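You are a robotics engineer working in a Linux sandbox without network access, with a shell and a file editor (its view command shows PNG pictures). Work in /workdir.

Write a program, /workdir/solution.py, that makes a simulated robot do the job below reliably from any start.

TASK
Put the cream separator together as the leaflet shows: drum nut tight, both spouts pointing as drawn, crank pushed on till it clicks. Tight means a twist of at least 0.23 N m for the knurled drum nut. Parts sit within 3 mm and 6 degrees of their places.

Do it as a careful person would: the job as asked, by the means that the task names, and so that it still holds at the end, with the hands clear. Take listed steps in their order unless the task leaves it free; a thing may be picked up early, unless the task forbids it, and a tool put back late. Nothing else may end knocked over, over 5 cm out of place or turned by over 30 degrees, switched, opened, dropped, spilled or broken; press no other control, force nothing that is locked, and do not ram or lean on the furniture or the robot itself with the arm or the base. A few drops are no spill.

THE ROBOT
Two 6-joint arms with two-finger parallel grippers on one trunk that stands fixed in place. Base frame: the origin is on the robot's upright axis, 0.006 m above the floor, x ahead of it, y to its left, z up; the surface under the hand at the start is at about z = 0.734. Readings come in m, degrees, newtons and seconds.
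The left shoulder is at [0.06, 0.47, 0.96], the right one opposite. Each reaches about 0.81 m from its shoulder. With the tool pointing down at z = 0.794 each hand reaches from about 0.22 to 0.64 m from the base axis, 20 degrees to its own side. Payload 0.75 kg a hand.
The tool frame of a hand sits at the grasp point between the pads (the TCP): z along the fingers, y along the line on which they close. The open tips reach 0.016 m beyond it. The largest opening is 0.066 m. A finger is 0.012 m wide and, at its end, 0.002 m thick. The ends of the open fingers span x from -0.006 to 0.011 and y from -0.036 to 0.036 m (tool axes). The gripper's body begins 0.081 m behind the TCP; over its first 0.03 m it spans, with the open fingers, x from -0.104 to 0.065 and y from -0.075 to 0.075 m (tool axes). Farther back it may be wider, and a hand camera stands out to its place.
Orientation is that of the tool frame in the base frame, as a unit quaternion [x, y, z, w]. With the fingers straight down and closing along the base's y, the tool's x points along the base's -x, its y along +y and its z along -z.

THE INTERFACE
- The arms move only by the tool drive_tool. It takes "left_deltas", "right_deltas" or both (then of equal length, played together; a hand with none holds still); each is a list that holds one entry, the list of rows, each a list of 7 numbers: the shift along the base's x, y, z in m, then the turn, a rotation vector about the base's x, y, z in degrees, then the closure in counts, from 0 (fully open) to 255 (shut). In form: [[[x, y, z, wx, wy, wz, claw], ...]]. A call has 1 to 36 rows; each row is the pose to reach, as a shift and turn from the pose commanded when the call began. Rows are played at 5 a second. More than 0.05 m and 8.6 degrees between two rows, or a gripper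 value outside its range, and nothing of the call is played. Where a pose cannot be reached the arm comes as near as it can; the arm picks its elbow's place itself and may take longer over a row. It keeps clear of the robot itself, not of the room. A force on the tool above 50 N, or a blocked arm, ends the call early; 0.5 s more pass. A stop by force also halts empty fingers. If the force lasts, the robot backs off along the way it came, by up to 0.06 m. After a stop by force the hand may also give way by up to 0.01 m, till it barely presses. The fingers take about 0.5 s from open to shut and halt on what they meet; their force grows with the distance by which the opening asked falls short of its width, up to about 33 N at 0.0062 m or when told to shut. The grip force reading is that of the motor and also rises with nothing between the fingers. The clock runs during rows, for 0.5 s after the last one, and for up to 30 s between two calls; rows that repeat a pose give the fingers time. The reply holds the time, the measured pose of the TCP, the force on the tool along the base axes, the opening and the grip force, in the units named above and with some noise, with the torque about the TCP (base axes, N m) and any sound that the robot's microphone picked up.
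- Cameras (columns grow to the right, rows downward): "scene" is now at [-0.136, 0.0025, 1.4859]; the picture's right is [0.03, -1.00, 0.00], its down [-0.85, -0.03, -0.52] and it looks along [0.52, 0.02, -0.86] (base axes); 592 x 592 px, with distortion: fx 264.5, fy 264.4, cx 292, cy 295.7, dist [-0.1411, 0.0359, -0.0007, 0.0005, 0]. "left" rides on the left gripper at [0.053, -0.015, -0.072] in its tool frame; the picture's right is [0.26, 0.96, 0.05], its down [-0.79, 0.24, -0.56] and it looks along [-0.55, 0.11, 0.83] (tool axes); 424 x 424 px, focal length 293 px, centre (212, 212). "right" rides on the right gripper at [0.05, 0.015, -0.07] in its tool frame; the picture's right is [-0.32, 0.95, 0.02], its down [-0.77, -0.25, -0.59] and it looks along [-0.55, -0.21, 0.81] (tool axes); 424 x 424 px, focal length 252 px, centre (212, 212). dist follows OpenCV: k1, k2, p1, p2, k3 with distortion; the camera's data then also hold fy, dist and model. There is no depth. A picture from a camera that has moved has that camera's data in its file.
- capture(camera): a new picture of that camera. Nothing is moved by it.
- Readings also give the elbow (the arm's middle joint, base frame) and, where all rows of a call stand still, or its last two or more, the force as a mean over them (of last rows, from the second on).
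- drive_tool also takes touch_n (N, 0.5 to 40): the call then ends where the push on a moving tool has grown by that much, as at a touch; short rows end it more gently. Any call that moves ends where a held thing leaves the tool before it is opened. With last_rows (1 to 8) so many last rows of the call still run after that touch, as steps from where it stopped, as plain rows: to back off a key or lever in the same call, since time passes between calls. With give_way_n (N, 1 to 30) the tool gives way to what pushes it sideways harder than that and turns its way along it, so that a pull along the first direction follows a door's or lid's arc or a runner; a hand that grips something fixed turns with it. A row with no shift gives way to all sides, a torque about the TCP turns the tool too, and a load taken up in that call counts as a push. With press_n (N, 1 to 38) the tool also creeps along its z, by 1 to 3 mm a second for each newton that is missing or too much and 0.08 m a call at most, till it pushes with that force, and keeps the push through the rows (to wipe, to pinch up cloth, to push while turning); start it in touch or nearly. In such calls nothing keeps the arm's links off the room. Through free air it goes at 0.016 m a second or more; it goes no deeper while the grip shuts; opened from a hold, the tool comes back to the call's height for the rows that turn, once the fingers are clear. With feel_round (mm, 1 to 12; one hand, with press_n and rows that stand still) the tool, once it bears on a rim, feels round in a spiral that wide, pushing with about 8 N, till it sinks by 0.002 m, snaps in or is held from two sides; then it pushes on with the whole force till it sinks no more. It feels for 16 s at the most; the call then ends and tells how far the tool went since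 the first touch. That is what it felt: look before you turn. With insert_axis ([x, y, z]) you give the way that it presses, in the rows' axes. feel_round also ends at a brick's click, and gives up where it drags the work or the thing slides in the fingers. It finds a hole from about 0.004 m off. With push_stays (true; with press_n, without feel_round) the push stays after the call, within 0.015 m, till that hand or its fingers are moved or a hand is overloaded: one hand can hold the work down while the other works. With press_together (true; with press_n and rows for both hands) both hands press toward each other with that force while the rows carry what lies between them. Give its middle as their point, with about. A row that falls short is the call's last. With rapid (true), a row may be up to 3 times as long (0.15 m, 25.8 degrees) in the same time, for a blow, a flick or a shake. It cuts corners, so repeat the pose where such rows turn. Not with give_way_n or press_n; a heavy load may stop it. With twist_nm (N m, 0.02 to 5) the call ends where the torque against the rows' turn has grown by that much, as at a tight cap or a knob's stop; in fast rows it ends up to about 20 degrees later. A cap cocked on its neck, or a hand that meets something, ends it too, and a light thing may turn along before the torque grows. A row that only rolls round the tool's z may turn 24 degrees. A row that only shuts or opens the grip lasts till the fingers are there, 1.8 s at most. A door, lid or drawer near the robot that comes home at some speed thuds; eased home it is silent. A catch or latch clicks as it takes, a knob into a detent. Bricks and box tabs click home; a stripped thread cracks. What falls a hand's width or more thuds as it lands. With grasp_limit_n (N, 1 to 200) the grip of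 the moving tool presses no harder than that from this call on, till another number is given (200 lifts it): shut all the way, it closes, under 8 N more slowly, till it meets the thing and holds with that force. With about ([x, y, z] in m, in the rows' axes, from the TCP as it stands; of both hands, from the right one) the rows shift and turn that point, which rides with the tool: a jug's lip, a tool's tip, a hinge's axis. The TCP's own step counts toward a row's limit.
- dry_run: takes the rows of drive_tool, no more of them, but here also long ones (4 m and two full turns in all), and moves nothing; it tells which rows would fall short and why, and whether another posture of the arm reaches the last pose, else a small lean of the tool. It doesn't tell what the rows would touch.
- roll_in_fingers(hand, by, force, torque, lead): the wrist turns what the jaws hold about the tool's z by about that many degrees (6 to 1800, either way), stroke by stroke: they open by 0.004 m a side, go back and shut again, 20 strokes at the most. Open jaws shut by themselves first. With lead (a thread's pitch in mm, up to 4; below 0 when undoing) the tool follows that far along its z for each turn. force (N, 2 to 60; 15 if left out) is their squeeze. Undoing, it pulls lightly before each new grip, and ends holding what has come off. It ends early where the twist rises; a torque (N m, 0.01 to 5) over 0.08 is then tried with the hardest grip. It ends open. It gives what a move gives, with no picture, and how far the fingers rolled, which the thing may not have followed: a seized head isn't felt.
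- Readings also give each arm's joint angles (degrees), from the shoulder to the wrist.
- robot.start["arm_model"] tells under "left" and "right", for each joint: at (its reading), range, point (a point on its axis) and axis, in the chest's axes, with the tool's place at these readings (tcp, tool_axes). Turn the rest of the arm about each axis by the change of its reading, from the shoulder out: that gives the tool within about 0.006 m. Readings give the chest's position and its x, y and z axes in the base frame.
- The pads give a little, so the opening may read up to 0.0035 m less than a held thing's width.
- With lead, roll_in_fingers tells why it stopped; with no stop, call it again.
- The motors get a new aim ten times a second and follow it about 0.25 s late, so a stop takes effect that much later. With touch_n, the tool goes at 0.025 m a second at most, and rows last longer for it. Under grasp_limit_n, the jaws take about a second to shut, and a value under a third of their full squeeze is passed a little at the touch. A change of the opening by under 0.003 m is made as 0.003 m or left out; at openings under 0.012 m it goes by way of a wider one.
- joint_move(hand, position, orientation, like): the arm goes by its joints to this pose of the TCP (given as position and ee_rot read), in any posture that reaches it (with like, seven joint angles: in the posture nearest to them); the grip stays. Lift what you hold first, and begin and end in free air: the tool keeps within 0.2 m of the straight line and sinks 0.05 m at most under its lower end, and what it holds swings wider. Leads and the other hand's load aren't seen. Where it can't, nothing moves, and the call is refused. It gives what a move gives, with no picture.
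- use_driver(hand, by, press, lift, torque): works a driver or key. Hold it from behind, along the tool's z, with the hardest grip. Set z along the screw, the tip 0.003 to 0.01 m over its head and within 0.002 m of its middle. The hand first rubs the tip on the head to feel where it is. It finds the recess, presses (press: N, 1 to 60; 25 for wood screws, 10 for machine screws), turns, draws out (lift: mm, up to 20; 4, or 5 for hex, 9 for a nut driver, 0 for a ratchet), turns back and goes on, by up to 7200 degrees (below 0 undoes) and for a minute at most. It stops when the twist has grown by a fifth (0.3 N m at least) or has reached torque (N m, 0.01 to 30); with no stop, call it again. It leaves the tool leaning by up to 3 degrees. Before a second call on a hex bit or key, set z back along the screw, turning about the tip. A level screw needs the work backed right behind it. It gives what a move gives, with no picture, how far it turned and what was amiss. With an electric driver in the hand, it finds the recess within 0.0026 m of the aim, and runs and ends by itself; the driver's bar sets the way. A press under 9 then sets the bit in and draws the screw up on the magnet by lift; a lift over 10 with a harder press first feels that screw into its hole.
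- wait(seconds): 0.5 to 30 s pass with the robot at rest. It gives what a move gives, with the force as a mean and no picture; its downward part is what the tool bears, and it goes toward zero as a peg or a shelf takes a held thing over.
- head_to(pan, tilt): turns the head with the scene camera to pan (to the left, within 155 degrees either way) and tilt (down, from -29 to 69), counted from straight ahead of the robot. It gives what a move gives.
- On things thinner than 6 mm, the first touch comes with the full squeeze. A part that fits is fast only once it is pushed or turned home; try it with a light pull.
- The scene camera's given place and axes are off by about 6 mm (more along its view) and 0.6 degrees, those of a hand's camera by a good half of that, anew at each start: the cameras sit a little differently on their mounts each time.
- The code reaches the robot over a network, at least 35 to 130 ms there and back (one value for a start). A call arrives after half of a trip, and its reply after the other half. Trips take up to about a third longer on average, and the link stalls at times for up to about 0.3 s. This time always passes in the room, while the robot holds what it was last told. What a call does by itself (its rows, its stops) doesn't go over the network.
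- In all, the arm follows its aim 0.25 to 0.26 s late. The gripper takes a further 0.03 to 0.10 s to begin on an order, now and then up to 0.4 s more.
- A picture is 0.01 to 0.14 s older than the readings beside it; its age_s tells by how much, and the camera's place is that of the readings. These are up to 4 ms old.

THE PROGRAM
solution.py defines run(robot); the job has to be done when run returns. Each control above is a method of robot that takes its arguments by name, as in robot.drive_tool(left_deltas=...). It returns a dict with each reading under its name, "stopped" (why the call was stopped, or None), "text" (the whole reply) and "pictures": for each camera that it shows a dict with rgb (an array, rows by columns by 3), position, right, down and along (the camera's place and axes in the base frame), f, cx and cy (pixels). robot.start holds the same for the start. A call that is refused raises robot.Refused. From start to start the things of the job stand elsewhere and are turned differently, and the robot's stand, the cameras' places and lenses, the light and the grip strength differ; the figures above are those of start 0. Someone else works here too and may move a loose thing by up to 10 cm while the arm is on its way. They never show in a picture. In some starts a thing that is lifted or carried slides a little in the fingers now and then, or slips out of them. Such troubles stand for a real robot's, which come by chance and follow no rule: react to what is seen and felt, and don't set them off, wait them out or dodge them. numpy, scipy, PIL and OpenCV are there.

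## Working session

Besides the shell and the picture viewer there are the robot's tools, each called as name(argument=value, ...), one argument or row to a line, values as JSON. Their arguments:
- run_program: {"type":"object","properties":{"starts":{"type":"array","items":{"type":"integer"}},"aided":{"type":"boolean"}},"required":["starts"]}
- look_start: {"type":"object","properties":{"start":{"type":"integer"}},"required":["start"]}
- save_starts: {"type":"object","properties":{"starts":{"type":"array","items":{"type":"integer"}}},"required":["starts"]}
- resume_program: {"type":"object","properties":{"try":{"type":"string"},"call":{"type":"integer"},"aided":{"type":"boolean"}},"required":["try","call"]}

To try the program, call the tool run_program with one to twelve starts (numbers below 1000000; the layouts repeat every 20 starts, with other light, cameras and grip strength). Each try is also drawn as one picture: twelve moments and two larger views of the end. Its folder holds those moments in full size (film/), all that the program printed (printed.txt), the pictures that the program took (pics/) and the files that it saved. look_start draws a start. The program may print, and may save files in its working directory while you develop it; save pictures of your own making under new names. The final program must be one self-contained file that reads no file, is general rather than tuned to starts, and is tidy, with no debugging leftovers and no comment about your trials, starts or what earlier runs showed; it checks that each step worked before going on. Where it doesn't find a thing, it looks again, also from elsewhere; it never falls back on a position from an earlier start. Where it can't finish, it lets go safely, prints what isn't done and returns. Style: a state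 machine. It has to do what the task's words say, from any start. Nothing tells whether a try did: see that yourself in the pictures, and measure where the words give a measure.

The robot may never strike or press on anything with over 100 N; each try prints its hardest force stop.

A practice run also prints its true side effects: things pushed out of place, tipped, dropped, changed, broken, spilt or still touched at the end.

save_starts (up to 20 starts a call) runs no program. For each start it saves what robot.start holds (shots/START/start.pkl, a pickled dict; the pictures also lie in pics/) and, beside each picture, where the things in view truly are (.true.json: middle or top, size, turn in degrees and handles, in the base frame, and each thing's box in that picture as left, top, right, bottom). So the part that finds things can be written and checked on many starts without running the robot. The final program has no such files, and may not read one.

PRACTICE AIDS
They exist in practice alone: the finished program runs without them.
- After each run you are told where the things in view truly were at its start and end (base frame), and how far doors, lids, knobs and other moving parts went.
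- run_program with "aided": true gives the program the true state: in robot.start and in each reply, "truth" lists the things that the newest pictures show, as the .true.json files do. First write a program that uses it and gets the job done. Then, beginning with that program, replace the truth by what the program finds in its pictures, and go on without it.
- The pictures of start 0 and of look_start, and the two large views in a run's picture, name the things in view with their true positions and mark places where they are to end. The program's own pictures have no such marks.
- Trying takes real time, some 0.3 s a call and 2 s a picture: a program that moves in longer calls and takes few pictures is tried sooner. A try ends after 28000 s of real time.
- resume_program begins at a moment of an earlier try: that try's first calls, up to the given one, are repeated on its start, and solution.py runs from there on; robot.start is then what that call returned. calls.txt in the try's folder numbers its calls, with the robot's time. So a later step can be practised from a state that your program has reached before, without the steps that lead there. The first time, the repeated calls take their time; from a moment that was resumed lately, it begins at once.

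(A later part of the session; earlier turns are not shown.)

```bash
cd /workdir && ls runs | tail -20 && head -c 1500 solution.py && wc -l src/*.py && cat tmp/x.py && cat o.sh
```

```text
031_start215
032_start215
033_start215
034_start215
035_start215
036_start215
037_start200
037_start201
037_start202
037_start203
037_start205
037_start206
037_start208
037_start209
037_start217
037_start218
038_start203
039_start205
040_start203
041_start205
"""Puts a cream separator together with two arms, guided by the hand cameras."""
from collections import Counter, namedtuple
from contextlib import suppress
from copy import copy
from functools import cached_property, lru_cache
from heapq import merge
from itertools import compress, product

import cv2
import numpy as np
from scipy.sparse.csgraph import dijkstra
from scipy.spatial.distance import cdist
from scipy.spatial.transform import Rotation

MM = 0.001
X, Y, Z = np.eye(3)


# ---------------------------------------------------------------- geometry

def unit(v):
    v = np.asarray(v, float)
    return v / (np.linalg.norm(v, axis=-1, keepdims=True) + 1e-12)


def spin(vector):
    """Rotation matrix of a rotation vector in radians."""
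    return cv2.Rodrigues(np.asarray(vector, float))[0]


def turn(axis, degrees):
    return spin(unit(axis) * np.radians(degrees))


def rotvec(matrix):
    return Rotation.from_matrix(matrix).as_rotvec()


def between(a, b):
    """The smallest rotation that takes direction a to direction b."""
    a, b = unit(a), unit(b)
    axis = np.cross(a, b)
    return spin(unit(axis) * np.arctan2(np.linalg.norm(axis), a @ b))


def angle(a, b):
    return float(np.degrees(np.arccos(np.clip(unit(a) @ unit(b), -1, 1))))


def heading(v):
    return float(np.degrees(np.arctan2(v[1], v[0])))


def wrap(degrees):
    return (degrees + 180.0) % 360.0 - 180.0


class Pose:
    """A rigid transform; products and shifts also work on arrays of them."""

        95 src/a_head.py
   302 src/b_arm.py
   232 src/c_shapes.py
   241 src/d_view.py
   356 src/e_world.py
   374 src/f_plan.py
   599 src/h_job.py
  2199 total

def _patch(job):
    if not hasattr(job,'unchecked'):
        job.unchecked=[*SPOUTS] if job.done>17 else [];job.astray=set()
_choose=Job.choose;_N=[0]
def choose(self):
    if self.done==18 and not self.unchecked and _N[0]<6:
        _N[0]+=1;self.done=17;self.world.one('tank').place='askew'
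    return _choose(self)
Job.choose=choose
#!/bin/bash
# o.sh RUN:START n0 n1 [m] : log lines between these calls (m: with misses)
python - "$@" <<'PY'
import sys,re,glob
r=sys.argv[1].replace(':','_start');n0,n1=int(sys.argv[2]),int(sys.argv[3]);m=len(sys.argv)>4;n=0;pre=''
for l in open(glob.glob(f'/workdir/runs/{r}/out.txt')[0]):
    k=re.match(r'\s*\[(\d+)\]',l)
    if k:n=int(k.group(1))
    if not n0<=n<=n1 or('] miss' in l and not m):continue
    l=re.sub(r'np.float64|cpu \d+| T \[.*' if '] miss' in l else r'np.float64|cpu \d+','',l);l=re.sub(r'(\.\d\d)\d{4,}',r'\1',l);l=re.sub(r'\s+',' ',l).strip().replace('[ ','[').replace(' ]',']')
    k=re.match(r'\[(\d+)\] ([A-Z_]+) ',l)
    if k: pre+=(l if k.group(2)=='CHOOSE' else '%s %s'%k.groups())+' ';continue
    if '] stop {' in l or '>> stops so far' in l: continue
    print(pre+l[:220]);pre=''
print(pre)
PY
```

resume_program(
  try="037_start203",
  call=908,
)

```text
start 203: the program ran to its end; ended at 2116 s after 287 calls; force stops 0; side effects: none; picture: runs/042_start203/film.png
truly, at the start (base frame, m): rubber sealing ring middle [0.329, -0.338, 0.758], turned -106.0 degrees; disc carrier middle [0.367, -0.007, 0.778], turned -61.0 degrees; cone disc middle [0.312, 0.482, 0.778], turned 3.0 degrees; cone disc middle [0.317, 0.393, 0.778], turned -75.0 degrees; cone disc middle [0.322, 0.304, 0.778], turned 22.0 degrees; cone disc middle [0.327, 0.215, 0.778], turned 126.0 degrees; cone disc middle [0.401, 0.487, 0.778], turned -139.0 degrees; cone disc middle [0.406, 0.398, 0.778], turned -145.0 degrees; cone disc middle [0.411, 0.309, 0.778], turned -116.0 degrees; cone disc middle [0.416, 0.22, 0.778], turned -49.0 degrees; brass top disc middle [0.404, 0.117, 0.759],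 turned -163.0 degrees; drum cover middle [0.343, -0.106, 0.784], turned -62.0 degrees; white milk spout middle [0.669, -0.142, 0.78], turned 76.0 degrees; yellow cream spout middle [0.674, 0.125, 0.773], turned -88.0 degrees; float chamber middle [0.552, 0.319, 0.766], turned -53.0 degrees; red float middle [0.609, 0.442, 0.757], turned 109.0 degrees
truly, at the end (base frame, m): white milk spout middle [0.52, 0.067, 0.9], turned -180.0 degrees; yellow cream spout middle [0.477, 0.023, 0.958], turned -92.0 degrees; float chamber middle [0.521, 0.023, 1.002], turned -27.0 degrees; milk tank middle [0.521, 0.023, 1.063], turned 164.0 degrees; white tap plug middle [0.332, -0.254, 0.805], turned -79.0 degrees; crank handle middle [0.462, -0.154, 0.757], turned -174.0 degrees; drying board middle [0.364, 0.351, 0.768], turned -87.0 degrees; plug holder middle [0.33, -0.232, 0.763], turned -75.0 degrees
wall 624 cpu 26 calls 1195
```

```bash
cd /workdir && ./o.sh 042:203 0 2000 | head -150
```

```text
[908] CHOOSE 18 plug 908 CHECK_SPOUT [910] bearing {'what': 'milk spout', 'off': 5.8}
910 TURN_SPOUT 928 CHECK_SPOUT [930] bearing {'what': 'milk spout', 'off': -1.0}
[930] CHOOSE 18 plug 930 CHECK_SPOUT [932] bearing {'what': 'cream spout', 'off': -10.8}
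932 TURN_SPOUT 951 CHECK_SPOUT [953] bearing {'what': 'milk spout', 'off': 0.5}
[953] CHOOSE 18 plug 953 CHECK_SPOUT [955] bearing {'what': 'cream spout', 'off': -0.0}
[955] CHOOSE 18 plug plan 0.69 left lean 49 q [-49. -59. 56. -16. 45. 28.] [-51. -57. 54. -8. 45. 18.]
955 APPROACH 956 GRASP 965 LIFT 966 CARRY 967 ALIGN track tank [971, 968, 970] merit 69 68 68 68 68 68 moved [-2.2 0.6 -0.1] [0. 0.4 0.] on body [-3.4 -0.1 296.9]
971 LOWER 978 RELEASE 981 VERIFY track tank [982, 983] merit 75 74 75 75 72 69 57 moved [-0.9 0.1 -1.] [-0.4 0.7 -0.] on body [-0.9 0.1 269.3]
[983] CHOOSE 18 plug 983 CHECK_SPOUT [985] bearing {'what': 'milk spout', 'off': 1.0}
[985] CHOOSE 18 plug 985 CHECK_SPOUT [987] bearing {'what': 'cream spout', 'off': -0.0}
[987] CHOOSE 18 plug plan 0.70 left lean 49 q [-49. -59. 56. -16. 46. 28.] [-51. -57. 54. -8. 45. 18.]
987 APPROACH 988 GRASP 997 LIFT 998 CARRY 999 ALIGN track tank [1004, 1001, 1003] merit 71 50 70 70 69 70 moved [3.7 -8.5 -2.4] [-3.1 -1.5 -1.5] on body [2.1 -7.2 293.7]
1004 LOWER 1011 RELEASE 1014 VERIFY track tank [1015, 1016] merit 71 62 70 70 70 60 moved [0.7 -1.5 -1.] [-0.4 0.7 0.] on body [0.6 -1.5 269.3]
[1016] CHOOSE 18 plug 1016 CHECK_SPOUT [1018] bearing {'what': 'milk spout', 'off': 1.0}
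[1018] CHOOSE 18 plug 1018 CHECK_SPOUT [1020] bearing {'what': 'cream spout', 'off': -0.0}
[1020] CHOOSE 18 plug plan 0.70 left lean 49 q [-47. -59. 56. -23. 48. 37.] [-51. -57. 54. -8. 45. 18.]
1020 APPROACH 1021 GRASP 1027 LIFT 1028 CARRY 1029 ALIGN track tank [1034, 1031, 1033] merit 67 66 66 65 66 64 moved [0.8 -0. 0.5] [0.7 -0.9 -0.3] on body [0.2 0.2 298.1]
1034 LOWER 1041 RELEASE 1044 VERIFY track tank [1045, 1046] merit 73 69 73 72 72 71 47 moved [-0.2 -2.5 -0.8] [-0.5 0.7 -0.] on body [-0.3 -2.4 269.5]
track tank [1045, 1046, 1048] merit 71 69 69 70 69 33 moved [-1.2 -2.6 0.3] [-0.4 0.2 -0.] on body [-1.3 -2.6 270.6]
track tank [1045, 1046, 1048, 1050] merit 71 70 70 69 39 moved [-0.2 -3.1 -0.2] [-0.7 0.1 0.] on body [-0.3 -3.1 270.1]
[1050] CHOOSE 17 tank plan 0.69 left lean 49 q [-49. -59. 56. -16. 45. 28.] [-51. -57. 54. -8. 45. 18.]
1050 APPROACH 1051 GRASP 1057 LIFT 1058 CARRY 1060 ALIGN track tank [1065, 1062, 1064] merit 72 66 70 70 70 67 moved [-2. -0.2 -2.1] [0.8 1.3 -0.4] on body [-3.1 0.1 292.7]
1065 LOWER 1075 RELEASE 1078 VERIFY track tank [1079, 1080] merit 75 75 75 75 75 72 40 moved [-0.8 -0.5 -0.9] [-0.5 0.5 -0.] on body [-0.8 -0.5 269.4]
[1080] CHOOSE 18 plug 1080 CHECK_SPOUT [1084] bearing {'what': 'milk spout', 'off': -0.5}
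[1084] CHOOSE 18 plug 1084 CHECK_SPOUT [1086] bearing {'what': 'cream spout', 'off': -0.5}
[1086] CHOOSE 18 plug plan 0.69 left lean 49 q [-49. -59. 56. -16. 45. 28.] [-51. -57. 54. -8. 45. 18.]
1086 APPROACH 1087 GRASP 1095 LIFT 1096 CARRY 1097 ALIGN track tank [1102, 1099, 1101] merit 68 63 66 66 66 moved [1. -1.5 0.3] [0.6 -0.1 -1.4] on body [0.4 1.9 298.]
1102 LOWER 1109 RELEASE 1112 VERIFY track tank [1113, 1114] merit 71 71 72 72 71 71 47 moved [-1.6 0.1 -0.9] [0.2 -0. -0.] on body [-1.6 0.2 269.4]
[1114] CHOOSE 18 plug 1114 CHECK_SPOUT [1116] bearing {'what': 'milk spout', 'off': 0.0}
[1116] CHOOSE 18 plug 1116 CHECK_SPOUT [1118] bearing {'what': 'cream spout', 'off': -0.5}
[1118] CHOOSE 18 plug plan 0.69 left lean 49 q [-49. -59. 56. -15. 46. 28.] [-51. -57. 54. -8. 45. 18.]
1118 APPROACH 1119 GRASP 1126 LIFT 1127 CARRY 1128 ALIGN track tank [1133, 1130, 1132] merit 73 62 71 71 72 moved [2.9 -0.8 2.6] [0.9 -1.2 -1.4] on body [1.4 -1.6 299.9]
1133 LOWER 1144 RELEASE 1147 VERIFY track tank [1148, 1149] merit 74 74 74 73 35 moved [-0.5 -2.8 -0.1] [-0.5 0.2 -0.] on body [-0.6 -2.8 270.2]
track tank [1148, 1149, 1151] merit 73 72 71 72 41 moved [-0.5 -2.7 -0.1] [-0.6 0.2 -0.] on body [-0.6 -2.6 270.2]
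track tank [1148, 1149, 1151, 1153] merit 73 72 73 73 45 moved [-0.4 -2.5 -0.2] [-0.5 0.1 -0.] on body [-0.5 -2.4 270.1]
[1153] CHOOSE 18 plug 1153 CHECK_SPOUT [1155] bearing {'what': 'milk spout', 'off': 0.5}
[1155] CHOOSE 18 plug 1155 CHECK_SPOUT [1157] bearing {'what': 'cream spout', 'off': -0.5}
[1157] CHOOSE 18 plug plan 0.69 left lean 49 q [-49. -59. 56. -16. 45. 28.] [-51. -57. 54. -8. 45. 18.]
1157 APPROACH 1158 GRASP 1165 LIFT 1166 CARRY 1167 ALIGN track tank [1172, 1169, 1171] merit 74 38 73 73 72 73 moved [3.3 -0.4 5.1] [2.3 -3.4 0.8] on body [1.2 3.3 299.]
1172 LOWER 1184 RELEASE 1187 VERIFY track tank [1188, 1189] merit 74 72 72 70 70 34 moved [-0.6 -1.6 -0.8] [-0.6 0.3 0.] on body [-0.6 -1.6 269.5]
[1189] CHOOSE 18 plug 1189 CHECK_SPOUT [1193] bearing {'what': 'milk spout', 'off': -2.5}
[1193] CHOOSE 18 plug 1193 CHECK_SPOUT [1195] bearing {'what': 'cream spout', 'off': -1.0}
[1195] CHOOSE 18 plug plan 3.49 right lean -60 q [8. -62. 129. 89. 58. 23.] [44. -49. 43. 18. 40. 156.]
1195 APPROACH wall 624 calls 1195
```

```bash
cd /workdir && cat src/h_job.py
```

```text
# ---------------------------------------------------------------- the job

STEPS = ["ring", "carrier", *["disc"] * 8, "top disc", "cover", "nut", *SPOUTS, "chamber", "float", "tank", "plug", "crank"]
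# The parts that are easy to see are looked for first, and clear matches go before faint ones.
ROUNDS = (["tank", *SPOUTS, "chamber", "ring", "float"], 0.5), *(([*STEPS, "stand"], least) for least in (0.55, 0.4, SURE))
# Heights over the table in mm: where a part's underside ends up, and where its close fit begins.
SEATS = {"ring": (133.4, 138.4), "carrier": (138.4, 226.3), "disc": (142.8, 189.4), "top disc": (142.8, 189.4),
         "cover": (137.6, 156), "nut": (215.7, 226.3), "milk spout": (119.9, 126), "cream spout": (184.3, 190),
         "chamber": (234.4, 240.5), "float": (238.7, 245), "tank": (270.3, 276.5), "plug": (279.5, 305)}
SHAFT = (0, -74.4, 94.3), 13.6  # where the crank's hub ends up, and the shaft's length
PUSH_FITS = {"plug": 19, "crank": 11}  # over so many mm
DISC_PITCH = 4.45
BOSS = 138.4
THREAD_PITCH = 1.5
TIGHT, TWIST = 0.23, 0.3  # N m: what counts as tight, and with a margin, which is given up only if the fingers keep slipping


class Unfinished(Exception):
    """The job cannot be finished."""


class Job:
    """The state machine. Each state is a method that returns the next one."""

    def __init__(self, robot):
        self.robot = robot
        self.arms = [Arm(robot, side) for side in ("left", "right")]
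        self.world = World(self.arms)
        self.planner = Planner(self.world)
        self.done, self.tries = 0, Counter()
        self.stalls = 0  # how often the nut has withstood the full twist
        self.part = self.plan = None
        self.parking = self.quitting = False
        self.source = None  # where the part in the hand came from
        self.retreat = None  # where the loaded hand goes first if a move is stopped in a close fit
        self.leaflet, self.bearings, self.dues = None, {}, {}
        self.unchecked, self.astray = [], set()  # spouts that may have been turned, and those that could not be set right

    def run(self, state):
        while state:
            note(kind="state", job=self, state=state.__name__)
            try:
                state = state()
            except (Stopped, self.robot.Refused) as reason:
                print(f"{state.__name__}: {reason}")
                state = self.recover
            except Unfinished as reason:
                print(f"Giving up: {reason}.")
                state = self.give_up

    # ---- means

    @property
    def arm(self):
        return self.plan.arm

    @property
    def goal(self):
        return self.plan.goal

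    @property
    def height(self):
        """How far the part still is from its goal, along the way in."""
        return (self.part.pose.p - self.goal.pose.p) @ self.goal.out

    def count(self, what, limit):
        """Counts one more try of something in this step."""
        self.tries[what] += 1
        if self.tries[what] > limit:
            raise Unfinished(f"too many tries to {what}")
        return self.tries[what]

    def picture(self, arm):
        view = View(arm, self.robot.capture(camera=arm.side)["pictures"][arm.side])
        other = self.planner.other(arm)
        view.blank(*other.spheres(other.q, other.opening))
        return view

    def travel(self, arm, goal):
        other = self.planner.other(arm)
        in_the_way = self.planner.apart(arm, *arm.spheres(goal, WIDEST)) < 0.07
        route = None if in_the_way and not other.load else self.planner.route(arm, goal)
        if route is None and not other.load:
            away = self.planner.route(other, other.rest())
            if away and other.way(other.q, other.rest()) > 0.05:
                other.sweep(away, 0.04)
            route = self.planner.route(arm, goal)
        if route is None:
            raise Stopped("no free way")
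        arm.sweep(route, 0.025 if arm.load else 0.04)
        if arm.adrift and self.planner.clearance(arm, goal) > 0.025:
            arm.reset(goal)

    def look(self, arm, part, distance, dip, avoid=()):
        """A list with a picture of the part by this hand's camera, empty if it cannot get one."""
        q = self.planner.viewpoint(arm, part.surface(part.solids[0].radius / 2), distance, dip, [view.pose.p for view in avoid])
        if q is None:
            return []
        if arm.way(arm.q, q) > 0.03:
            self.travel(arm, q)
        if arm.claw:
            arm.fingers(WIDEST)
        return [self.picture(arm)]

    def nearest(self, point):
        return sorted(self.arms, key=lambda arm: np.linalg.norm(arm.shoulder - point))

    def seats(self, step, planner):
        """The goals for this step's part: the crank fits its round shaft at any turn, the float may be let go a bit early."""
        world, kind = planner.world, STEPS[step]
        body, size = world.one("body"), MM * world.scale
        if kind == "crank":
            cranks = [Part(kind, Pose(body.point(SHAFT[0]), body.pose.R @ turn(Y, by)), world.scale) for by in range(0, 360, 6)]
            others = [part for part in world.parts if part.kind not in ("body", "crank")]
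            return [Goal(crank.pose, -body.pose.R[:, 1], SHAFT[1] * size + 0.024, SHAFT[1] * size, -np.inf)
                    for crank in cranks if planner.gaps(crank.surface(), 0.012, others).min() > 0]
        height, entry = SEATS[kind]
        height += DISC_PITCH * STEPS[:step].count("disc") if "disc" in kind else 0
        pose = body.pose @ Pose(Z * height * size, turn(Z, self.bearings.get(kind, 0)))
        top = world.table + entry * size if kind == "plug" else max(part.surface()[:, 2].max() for part in world.machine())
        floors = height + np.arange(9, 30, 4) if kind == "float" else [BOSS + 1.5]
        return [Goal(pose, Z, top + 0.024 - pose.p[2], (entry - height) * size, world.table + floor * size) for floor in floors]

    def foresee(self, step):
        """A planner for the room as it will be at this step."""
        planner = Planner(copy(self.world))
        parts = planner.world.parts = list(self.world.parts)
        for earlier in range(self.done, step):
            loose = [part for part in parts if part.kind == STEPS[earlier] and part.place != "machine"]
            parts.append(Part(STEPS[earlier], self.seats(earlier, planner)[0].pose, self.world.scale))
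            parts[-1].place = "machine"
            if loose:
                parts.remove(loose[0])
        return planner

    def due(self, part):
        """The step at which a part is best picked up: its own, unless the growing machine would hem it in."""
        def cost(step):
            return effort(self.foresee(step).berths(part, [resting(part.pose)]))

        own = STEPS.index(part.kind)
        if part not in self.dues:
            late = cost(own)
            early = [(cost(step) + 2.5, step) for step in range(self.done, own) if late > 4 and (STEPS[step] != "disc" or step == self.done)]
            self.dues[part] = min([(late, own), *early], key=lambda option: option[0])[1]
        return self.dues[part]

    def inspect(self, views):
        """Measures how the part lies in the hand, against the machine."""
        arm, part, world = self.arm, self.part, self.world
        machine = [] if self.parking else world.machine()
        if machine:
            world.fit(views, {}, (6, 4, 3), machine)
        tool = views[0].pose @ arm.eye().inv()
        part.pose = tool @ arm.hold
        guesses = world.scatter(part, views, tool @ Pose(PADS), doubt((4, 1.5, 4), (6, 10, 6)))
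        merit = world.track(part, views, doubt(5, 8), guesses, machine)
        arm.hold = arm.tool().inv() @ part.pose
        return merit

    def upright(self, height):
        """The tool's pose that holds the part square to its goal, at this height over it."""
        R = self.goal.pose.R if self.part.kind in UNROUND else between(self.part.pose.axis, self.goal.pose.axis) @ self.part.pose.R
        pose = Pose(self.goal.pose.p + self.goal.out * height, R)
        if self.part.kind == "tank" and not self.parking:  # its far edge goes in first: a catch there would not be felt
            towards, share = unit(R @ self.arm.hold.inv().p * [1, 1, 0]), np.clip(height / 0.005, 0, 1)
            pose = pose.turned(turn(np.cross(towards, Z), 4 * share)).shifted(towards * 1.2 * MM * share)
        return pose @ self.arm.hold.inv()

    def advance(self, tool):
        """Brings the open fingers round the part."""
        if gape(self.part, self.plan.hold) < WIDEST:
            self.arm.fingers(gape(self.part, self.plan.hold))
        for distance, within in ((30, 4), (18, 1.5), (8, 2), (0, 1)):
            if not self.arm.settle(tool.shifted(self.plan.side * distance * MM), -self.plan.side, within * MM):
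                raise Stopped("the fingers are held back")
        if (tool.p - self.arm.tool().p) @ self.plan.side > 2 * MM:
            self.arm.settle(tool, 0 * Z, 1.5 * MM)

    def holding(self):
        return max(0.8 * MM, girth(self.part, self.plan.hold) - 4.5 * MM) < self.arm.opening < girth(self.part, self.plan.hold) + 3 * MM

    def plugged(self):
        """Whether the part is the plug and sticks in the tank, which would be lifted with it."""
        tip = self.world.one("body").local(self.part.pose.p) / MM
        return self.part.kind == "plug" and np.hypot(*tip[:2]) < 12 and SEATS["tank"][0] < tip[2] < SEATS["plug"][1] - 5

    def pinch(self):
        self.arm.fingers(0)
        if not self.holding():
            raise Stopped(f"the fingers have missed the {self.part.kind}")

    def let_go(self, place, pose):
        arm = self.arm
        arm.load, self.retreat, self.part.place, self.part.pose = None, None, place, pose
        self.dues.pop(self.part, None)
        if self.part.kind == "plug":  # the barely opened fingers keep it from rolling away
            arm.fingers(girth(self.part, self.plan.hold) + 3 * MM)
            self.robot.wait(seconds=2)
        arm.fingers(gape(self.part, self.plan.hold))
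        arm.line(self.planner.escape(arm), 0.008)
        if arm.claw:
            arm.fingers(WIDEST)

    # ---- states

    def survey(self):
        world = self.world
        for arm in self.arms:
            arm.reset(arm.rest())
        self.robot.head_to(pan=0, tilt=48)
        overview = Overview(self.robot.capture(camera="scene")["pictures"]["scene"])
        centre = np.r_[overview.body(world.table), world.table + 0.1]
        views = []
        for arm in self.arms:
            for tool in survey_poses(arm, centre):
                arm.sweep([arm.inverse(tool)], 0.045)
                views.append(self.picture(arm))
            arm.sweep([arm.rest()], 0.045)
        world.find_body(views, centre)
        world.bench = Part("table", overview.table(world.one("body").pose), 1.0)
        self.leaflet = overview.leaflet(world.bench.pose)
        world.room[1:] = [Part("walls", world.bench.pose, 1.0), self.leaflet]
        for view in views:
            view.locate()
        for kinds, least in ROUNDS:
            world.find(world.missing(kinds), views, *world.area(), least, ["plug"] * (least < 0.5))
            world.fit(views, {part: ON_TABLE for part in world.parts}, (6, 4, 3, 2), calibrate=True)
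            for view in views:
                view.doubt = STEADY_CAMERA
        world.add_holders(views)
        return self.read_leaflet

    def read_leaflet(self):
        """Reads the spouts' bearings off the drawing, till two pictures agree."""
        self.count("read the leaflet", 3)
        leaflet, views, readings = self.leaflet, [], []
        arm = self.nearest(leaflet.point(DRAWING))[0]
        for distance, dip in ((0.3, 45), (0.22, 35), (0.25, 55), (0.2, 40), (0.35, 40)):
            mark = Part("float", Pose(leaflet.point(DRAWING - 30 * X)), 1.0)
            for view in self.look(arm, mark, distance, dip, views):
                views.append(view)
                reading = read_drawing(view, leaflet)
                if reading is None:
                    continue
                for other in readings:
                    if abs(wrap(reading[1] - other[1])).max() < 4:
                        self.bearings = dict(zip(SPOUTS, other[1] + wrap(reading[1] - other[1]) / 2))
                        note(kind="bearings", a=reading[1], b=other[1])
                        return self.choose
                readings.append(reading)
        return self.read_leaflet

    def choose(self):
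        """Picks the next part, the hand and the grip; where one grip won't do, by way of a spot on the table."""
        if self.unchecked and not self.quitting:
            return self.check_spout
        if self.done == len(STEPS) or self.quitting:
            return self.finish
        kind, planner = STEPS[self.done], self.planner
        attempt = self.count("place the " + kind, 16)
        parts = [part for part in self.world.parts if part.kind == kind and part.place != "machine"]
        parts = [part for part in parts if part.place == "askew"] or sorted(parts, key=lambda part: part.pose.p[0])
        if self.world.missing(STEPS)[kind] or self.world.missing(STEPS) and not self.done and attempt == 1:
            return self.search
        for part in self.world.parts:
            if part.place == "table" and part.kind != kind and part.kind in STEPS[self.done:] and self.due(part) <= self.done:
                self.part = part
                return self.set_aside
        self.plan, self.part = Plan(np.inf), parts[0]
        seats = self.seats(self.done, planner)
        berths = {part: (planner.berths(part, [resting(part.pose)]), planner.berths(part, seats)) for part in parts}
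        for part in parts:
            plan = transfer(*berths[part], self.plan.cost - 0.5)
            if plan.arm:
                self.plan, self.part = plan, part
        sources, goals = berths[self.part]
        detour = planner.relay(self.part, sources, planner, goals, self.plan.cost - 2) if self.plan.cost > 5 else Plan(np.inf)
        self.parking, self.plan = bool(detour.arm), detour if detour.arm else self.plan
        note(kind="plan", plan=self.plan)
        if not self.plan.arm:
            raise Unfinished(f"no hand can bring the {kind} to its place")
        return self.approach

    def set_aside(self):
        """Plans to bring a later step's part to a spot where it will still be within reach."""
        part, step = self.part, STEPS.index(self.part.kind)
        later = self.foresee(step)
        plan = self.planner.relay(part, self.planner.berths(part, [resting(part.pose)]), later, later.berths(part, self.seats(step, later)))
        note(kind="plan", plan=plan)
        if not plan.arm:
            self.dues[part] = step
            return self.choose
        self.plan, self.parking = plan, True
        return self.approach

    def approach(self):
        """Brings the hand before the part and checks that it is still there."""
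        arm, part, world = self.arm, self.part, self.world
< truncated lines 302-328 >
...t, 0.006, False)
        if np.linalg.norm(self.arm.tool().p - self.retreat.p) > 0.018:
            raise Stopped(f"the {self.part.kind} doesn't come free")
        self.retreat = None
        return self.carry

    def carry(self):
        arm = self.arm
        self.travel(arm, arm.joints(self.goal.pose.shifted(self.goal.out * self.goal.rise) @ self.plan.hold))
        return self.align

    def align(self):
        arm, part = self.arm, self.part
        gap, sides = part.at(part.pose.shifted(-Z * 0.04 * self.goal.out[2])), []
        for _ in range(0 if self.parking else 2 if part.kind == "tank" else 1):  # the tank fills its own hand's picture
            sides += self.look(self.planner.other(arm), gap, 0.25, 30, sides)
        self.inspect([self.picture(arm)] + sides)
        return self.lower

    def lower(self):
        arm, part, goal = self.arm, self.part, self.goal
        drop = max(0.5 * MM, PUSH_FITS.get(part.kind, 0) * MM * (not self.parking), goal.floor - self.upright(0)(PAD)[:, 2].min())
        entry, self.retreat = max(goal.entry, drop - 3 * MM), self.upright(goal.rise)
        if goal.rise - entry > 0.035 and not self.parking:
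            for height in np.linspace(goal.rise - 0.008, entry + 0.016, 4):
                arm.settle(self.upright(height), -goal.out, 3 * MM)
            self.inspect([self.picture(arm), self.picture(self.planner.other(arm))])
        for height, within in ((18, 4), (12, 3), (7, 2), (3, 0.7)):
            if self.height > entry + (height - 2) * MM or height < 15:
                arm.settle(self.upright(entry + height * MM), -goal.out, within * MM)
        if part.kind == "nut" and not self.parking:
            return self.engage
        heights = [entry - depth * MM for depth in (2, 7, 17, 32, 47, 62, 77) if entry - depth * MM > drop + 2 * MM]
        for height in heights + [drop] * bool(drop < entry + 2 * MM):
            if not arm.settle(self.upright(height), -goal.out, 1.5 * MM, 0.005):
                break
        if self.height > max(drop + 3 * MM, entry - 5 * MM) and not self.parking:
            self.count(f"fit the {part.kind}", 6)
            return self.lift
        return self.press if part.kind in PUSH_FITS and not self.parking else self.release

    def press(self):
        """Pushes the part home step by step, harder where it doesn't move, and steers the hand to keep it straight."""
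        arm, force, aside, yielded = self.arm, 4, np.zeros(3), []
        for _ in range(60):
            before = self.height
            arm.push(self.upright(before - 0.5 * MM).shifted(aside), -self.goal.out * force)
            note(kind="press", force=round(force), at=self.world.one("body").local(self.part.pose.p) / MM, off=(arm.tool().p - self.upright(self.height).p) / MM, turn=round(arm.tool().angle(self.upright(0)), 1))
            yielded += [force] * bool(before - self.height > MM)
            bottomed = self.height < (3.5 if force > max(yielded, default=np.inf) + 1 else 0.3) * MM
            home = arm.reply.get("heard") if self.part.kind == "crank" else bottomed
            aside += 0.6 * (self.upright(self.height).p - arm.tool().p)
            force = max(2, force + np.clip(3 - 1.2 * (before - self.height) / MM, -5, 3))
            if home or force > 46 or np.linalg.norm(arm.reply[arm.side + "_force"]) > 46:
                break
        arm.relax()
        if home or self.plugged():
            return self.release
        self.count(f"fit the {self.part.kind}", 6)
        return self.lift

    def release(self):
        self.let_go("table" if self.parking else "put", self.goal.pose)
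        return self.choose if self.parking else self.verify

    def verify(self):
        """Measures how the part sits on the machine, with further pictures where it seems amiss."""
        part, world, seat, out = self.part, self.world, self.goal.pose, self.goal.out
        views = [self.picture(arm) for arm in self.arms]
        for arm in (None, self.planner.other(self.arm), self.arm):
            part.pose = seat
            views += self.look(arm, part, 0.22, 35, views) if arm else []
            world.fit(views, {}, (6, 4, 3), world.machine())
            spins = {"crank": (4, 60, 4), **dict.fromkeys(SPOUTS, 4)}.get(part.kind, (4, 4, 0))
            guesses = world.scatter(part, views, seat, doubt(4, spins))
            guesses += [seat.shifted(out * height) for height in np.arange(5 * MM, self.goal.entry, 5 * MM)]
            merit = world.track(part, views, doubt(5, 8), guesses, world.machine(), lambda pose: (pose.p - seat.p) @ out > -2 * MM)
            off = seat.inv() @ part.pose
            turned = off.angle(Pose()) if part.kind in SPOUTS else angle(off.R @ seat.R.T @ out, seat.R.T @ out)
            perched = part.kind in (*SPOUTS, "chamber", "tank") and angle(off.axis, Z) > 1.6
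            if merit > SURE and np.linalg.norm(part.middle - part.at(seat).middle) < 2.2 * MM and turned < 3.5 and not perched:
                part.place = "machine"
                self.done += 1
                self.tries.clear()
                self.unchecked = [*SPOUTS] if self.done > STEPS.index("tank") else []
                return self.choose
        part.place = "lost" if merit < SURE else "thread" if part.kind == "nut" else "askew"
        return self.tighten if part.place == "thread" else self.choose

    def check_spout(self):
        """Measures where a spout points, since the work on the later parts may have turned it."""
        world, kind = self.world, self.unchecked[0]
        spout, seat = world.one(kind), self.seats(STEPS.index(kind), self.planner)[0]
        was, views = spout.pose, [self.picture(arm) for arm in self.arms]
        near, far = self.nearest(pipe(spout).middle)
        self.astray.add(kind)
        for arm in (None, near, far):
            views = self.look(arm, pipe(spout), 0.25, 30) if arm else views
            world.fit(views, {}, (6, 4, 3), world.machine())
            if world.swing(spout, views, np.arange(-45, 45, 0.5), 0.8) > 0.4:
                off, attempts = spout.pose.angle(seat.pose), self.tries[f"turn the {kind}"]
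                note(kind="bearing", what=kind, off=round(heading((seat.pose.inv() @ spout.pose).R[:, 0]), 1))
                plan = self.planner.fork(spout, seat) if off > 3.5 and attempts < 3 else Plan(np.inf)
                if plan.arm:
                    self.part, self.plan = spout, plan
                    return self.turn_spout
                if off < 6:
                    self.astray.remove(kind)
                break
            spout.pose = was
        del self.unchecked[0]
        return self.choose

    def turn_spout(self):
        """Takes the pipe loosely between the fingers, which cannot tilt the stack, and swings it round."""
        arm, spout, hold, seat = self.arm, self.part, self.plan.hold, self.goal.pose
        self.tries[f"turn the {spout.kind}"] += 1
        self.unchecked = [*SPOUTS]
        tool, wanted = spout.pose @ hold, heading((spout.pose.inv() @ seat).R[:, 0])
        self.travel(arm, arm.joints(backed(tool)))
        self.advance(tool)
        arm.fingers(girth(spout, hold) + 4 * MM)
        for by in np.linspace(0, wanted + np.sign(wanted), int(abs(wanted) / 5) + 2)[1:]:
            if not arm.settle(tool.turned(turn(Z, by), spout.pose.p), 0 * Z, 1.5 * MM, 0.003):
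                raise Stopped(f"the {spout.kind} doesn't turn")
        self.let_go("machine", Pose(spout.pose.p, seat.R))
        return self.check_spout

    def engage(self):
        """Presses the nut lightly on the spindle while turning it, and feels by a pull whether it has taken the thread."""
        arm, goal = self.arm, self.goal
        for depth in (0, 3, 6):
            tool = self.upright(goal.entry - depth * MM)
            arm.line(tool, free=False)
            note(kind="miss", arm=arm, goal=tool)
        easy = [all(arm.strain(arm.joints(pose.turned(turn(Z, -by), goal.pose.p))) < 2.2 for pose in (tool, backed(tool)))
                for by in range(10, 70, 10)]
        if easy[0]:
            arm.twist(tool, goal.pose.p, 10 * (easy + [False]).index(False), 5, TWIST)
        height = self.height
        arm.push(self.upright(height + MM), Z * 4)
        note(kind="pull", at=height / MM, rose=(self.height - height) / MM)
        if self.height > height + 2 * MM:
            self.count("start the nut", 8)
            return self.lift
        arm.relax()
        self.let_go("thread", Pose(goal.pose.p + Z * height))
        return self.tighten

    def tighten(self):
        """Runs the nut down stroke by stroke, till it withstands the full twist, and again from a fresh grip."""
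        nut, seat = self.part, self.goal.pose
        arm, stroke = self.planner.stroke(nut)
        if not arm:
            raise Unfinished("no hand can turn the nut")
        tool, span = nut.pose @ stroke[0], 10 * (len(stroke) - 1)
        self.plan, sinks = Plan(0, arm, stroke[0], self.goal, -tool.axis), THREAD_PITCH * MM * span / 360
        self.travel(arm, arm.joints(backed(tool)))
        self.advance(tool)
        while True:
            self.count("tighten the nut", 5400 // span)
            self.pinch()
            nearly = nut.pose.p[2] - sinks < seat.p[2] + 1.5 * MM
            self.tries["turn the seated nut"] += span * nearly
            torque = np.interp(self.tries["turn the seated nut"], (1000, 1800), (TWIST, TIGHT))
            turned = arm.twist(nut.pose @ stroke[0], seat.p, span, 3 if nearly else 7, torque)
            note(kind="stroke", degrees=span, stopped=not turned, left=(nut.pose.p[2] - seat.p[2]) / MM, T=arm.reply[arm.side + "_ft_torque"][2])
            if not turned:
                break
            self.stalls *= nearly
            nut.pose.p[2] = max(seat.p[2], nut.pose.p[2] - sinks)
            arm.fingers(gape(nut, stroke[0]))
            arm.follow([arm.joints(nut.pose @ hold) for hold in stroke[-2::-1]])
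            if not arm.settle(nut.pose @ stroke[0], 0 * Z, 1.5 * MM):
                raise Stopped("the fingers are held back")
        self.stalls += 1
        self.let_go("put" if self.stalls > 1 else "thread", nut.pose)
        return self.verify if self.stalls > 1 else self.tighten

    def search(self):
        """Looks for what is missing: round where it was last seen, and by turns all over the table."""
        world, attempt = self.world, self.count("find the " + STEPS[self.done], 6)
        lost = [part for part in world.parts if part.place == "lost"]
        if lost and attempt % 2:
            mark, views = world.laid("tank", lost[0].pose.p), []
            near, far = self.nearest(mark.pose.p)
            for arm in (near, far, near):
                views += self.look(arm, mark, 0.34, 45 + 5 * attempt, views)
            world.parts.remove(lost[0])
            if not world.find([lost[0].kind], views, mark.pose.p[:2], (0.14, 0.14), 0.42):
                world.parts.append(lost[0])
            return self.choose
        views = []
        for y, x in product(np.linspace(-0.5, 0.5, 5), (-0.16, 0.02, 0.2)):
            mark = world.laid("tank", world.bench.pose([x, y, 0]))
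            views += self.look(self.nearest(mark.pose.p)[0], mark, 0.34, 45 + 5 * attempt)
        world.renew(views, ROUNDS)
        return self.choose

    def recover(self):
        """After a stop: feels whether the part is still held, gets the hand clear and takes up the work again."""
        self.count("get on after a stop", 10)
        if not self.plan:
            return self.read_leaflet if self.leaflet else self.survey
        arm, part = self.arm, self.part
        if arm.load:
            arm.fingers(0)
            if self.plugged():
                self.let_go("put", part.pose)
            elif not self.holding():
                self.let_go("lost", part.pose)
            elif part.kind == "nut" and np.linalg.norm(part.pose.p - self.goal.pose.p) < self.goal.entry + 3 * MM and not self.parking:
                self.let_go("thread", Pose(self.goal.pose.p + Z * self.height))
            else:
                return self.lift if self.retreat else self.carry
        elif self.planner.clearance(arm, arm.q) < 0.01:
            self.let_go({"table": "lost", "askew": "put"}.get(part.place, part.place), part.pose)
        return {"put": self.verify, "thread": self.tighten}.get(part.place, self.choose)

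    def give_up(self):
        """Puts what is held back where it came from; failing that, straight down."""
        again, self.quitting = self.quitting, True
        self.tries.clear()
        if not (self.plan and self.arm and self.arm.load):
            return self.report if again else self.finish
        if not again:
            self.plan, self.parking = self.plan._replace(goal=self.source), True
            return self.lift if self.retreat else self.carry
        with suppress(Stopped, self.robot.Refused):
            self.arm.line(self.arm.tool().shifted(Z * (self.world.table - self.part.surface()[:, 2].min())), 0.004, touch_n=10)
        return self.release

    def finish(self):
        for arm in self.arms:
            self.travel(arm, arm.rest())
        return self.report

    def report(self):
        left = [f"{n} x {kind}" for kind, n in Counter(STEPS[self.done:]).items()] + [f"pointing the {kind}" for kind in self.astray]
        print("Not done: " + ", ".join(left) if left else "The separator is put together.")


def survey_poses(arm, body):
    """The tool's poses for a first look at this arm's half of the table and at the body, all well above the work."""
    side, bearing, lowest = arm.sign, heading(body - arm.shoulder), body[2] + 0.2

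    def towards(target, bearing, dip, distance, cant=0):
        tool = arm.gaze(target, bearing, dip, distance, cant)
        for _ in range(20):
            wrist = backed(tool, arm.links[2]).p - arm.shoulder
            tool = tool.shifted(-unit(wrist * [1, 1, 0]) * max(0, np.linalg.norm(wrist) - 0.585))
            tool = tool.turned(between(tool.R @ arm.mount.R @ SIGHT, target - tool(arm.mount.p)), tool(arm.mount.p))
        return tool.shifted(Z * max(0, lowest - tool.p[2]))

    def table(x, aside, swing, dip):
        target = np.array([x, body[1] + aside * side, body[2] - 0.09])
        return towards(target, heading(target - arm.shoulder) + swing * side, dip, 0.42)

    def level(swing, lean):
        R = turn(Z, bearing + swing * side)
        return Pose(body - R @ X * 0.21 + Z * 0.2, R @ turn(Y, 180 - lean))

    return [table(0.36, 0.48, 0, 68), table(0.62, 0.46, 0, 60), table(body[0] + 0.14, 0.2, 25, 60),
            towards(body, -105 * side, 50, 0.36), table(body[0] + 0.12, 0, -25, 65),
            towards(body, bearing - 15 * side, 45, 0.32, -30 * side), towards(body, bearing, 68, 0.32),
            towards(body, bearing + 15 * side, 45, 0.32, 30 * side), level(-18, 45), level(18, 30),
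            towards(body, 0, 52, 0.36), table(0.33, 0, -20, 75), table(0.35, 0.24, -90, 70)]


def run(robot):
    job = Job(robot)
    job.run(job.survey)
```

resume_program(
  try="037_start205",
  call=757,
)

```text
start 205: the program ran to its end; ended at 2019 s after 404 calls; force stops 0; side effects: none; picture: runs/043_start205/film.png
truly, at the start (base frame, m): rubber sealing ring middle [0.453, -0.168, 0.753], turned -100.0 degrees; disc carrier middle [0.322, 0.101, 0.77], turned 7.0 degrees; cone disc middle [0.234, 0.454, 0.77], turned -55.0 degrees; cone disc middle [0.256, 0.375, 0.77], turned 20.0 degrees; cone disc middle [0.278, 0.295, 0.77], turned 130.0 degrees; cone disc middle [0.299, 0.216, 0.77], turned 59.0 degrees; cone disc middle [0.314, 0.476, 0.77], turned 16.0 degrees; cone disc middle [0.335, 0.397, 0.77], turned 66.0 degrees; cone disc middle [0.357, 0.317, 0.77], turned -83.0 degrees; cone disc middle [0.379, 0.238, 0.77], turned -179.0 degrees; brass top disc middle [0.295, 0.572, 0.753], turned 173.0 degrees; drum cover middle [0.366, 0.011, 0.776], turned -97.0 degrees; white milk spout middle [0.622, 0.122, 0.772], turned 31.0 degrees; yellow cream spout middle [0.609, -0.09, 0.765], turned 113.0 degrees; float chamber middle [0.506, 0.403, 0.759], turned -20.0 degrees; red float middle [0.434, -0.026, 0.751], turned 64.0 degrees
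truly, at the end (base frame, m): white milk spout middle [0.453, 0.122, 0.883], turned -172.0 degrees; yellow cream spout middle [0.419, 0.077, 0.937], turned -84.0 degrees; float chamber middle [0.459, 0.081, 0.977], turned -39.0 degrees; milk tank middle [0.46, 0.082, 1.034], turned -31.0 degrees; white tap plug middle [0.287, -0.147, 0.795], turned 125.0 degrees; crank handle middle [0.454, -0.328, 0.75], turned 156.0 degrees; plug holder middle [0.287, -0.147, 0.756], turned -92.0 degrees; drying board middle [0.306, 0.346, 0.761], turned -75.0 degrees; ring rest middle [0.448, -0.169, 0.745], turned -93.0 degrees
wall 778 cpu 57 calls 1161
```

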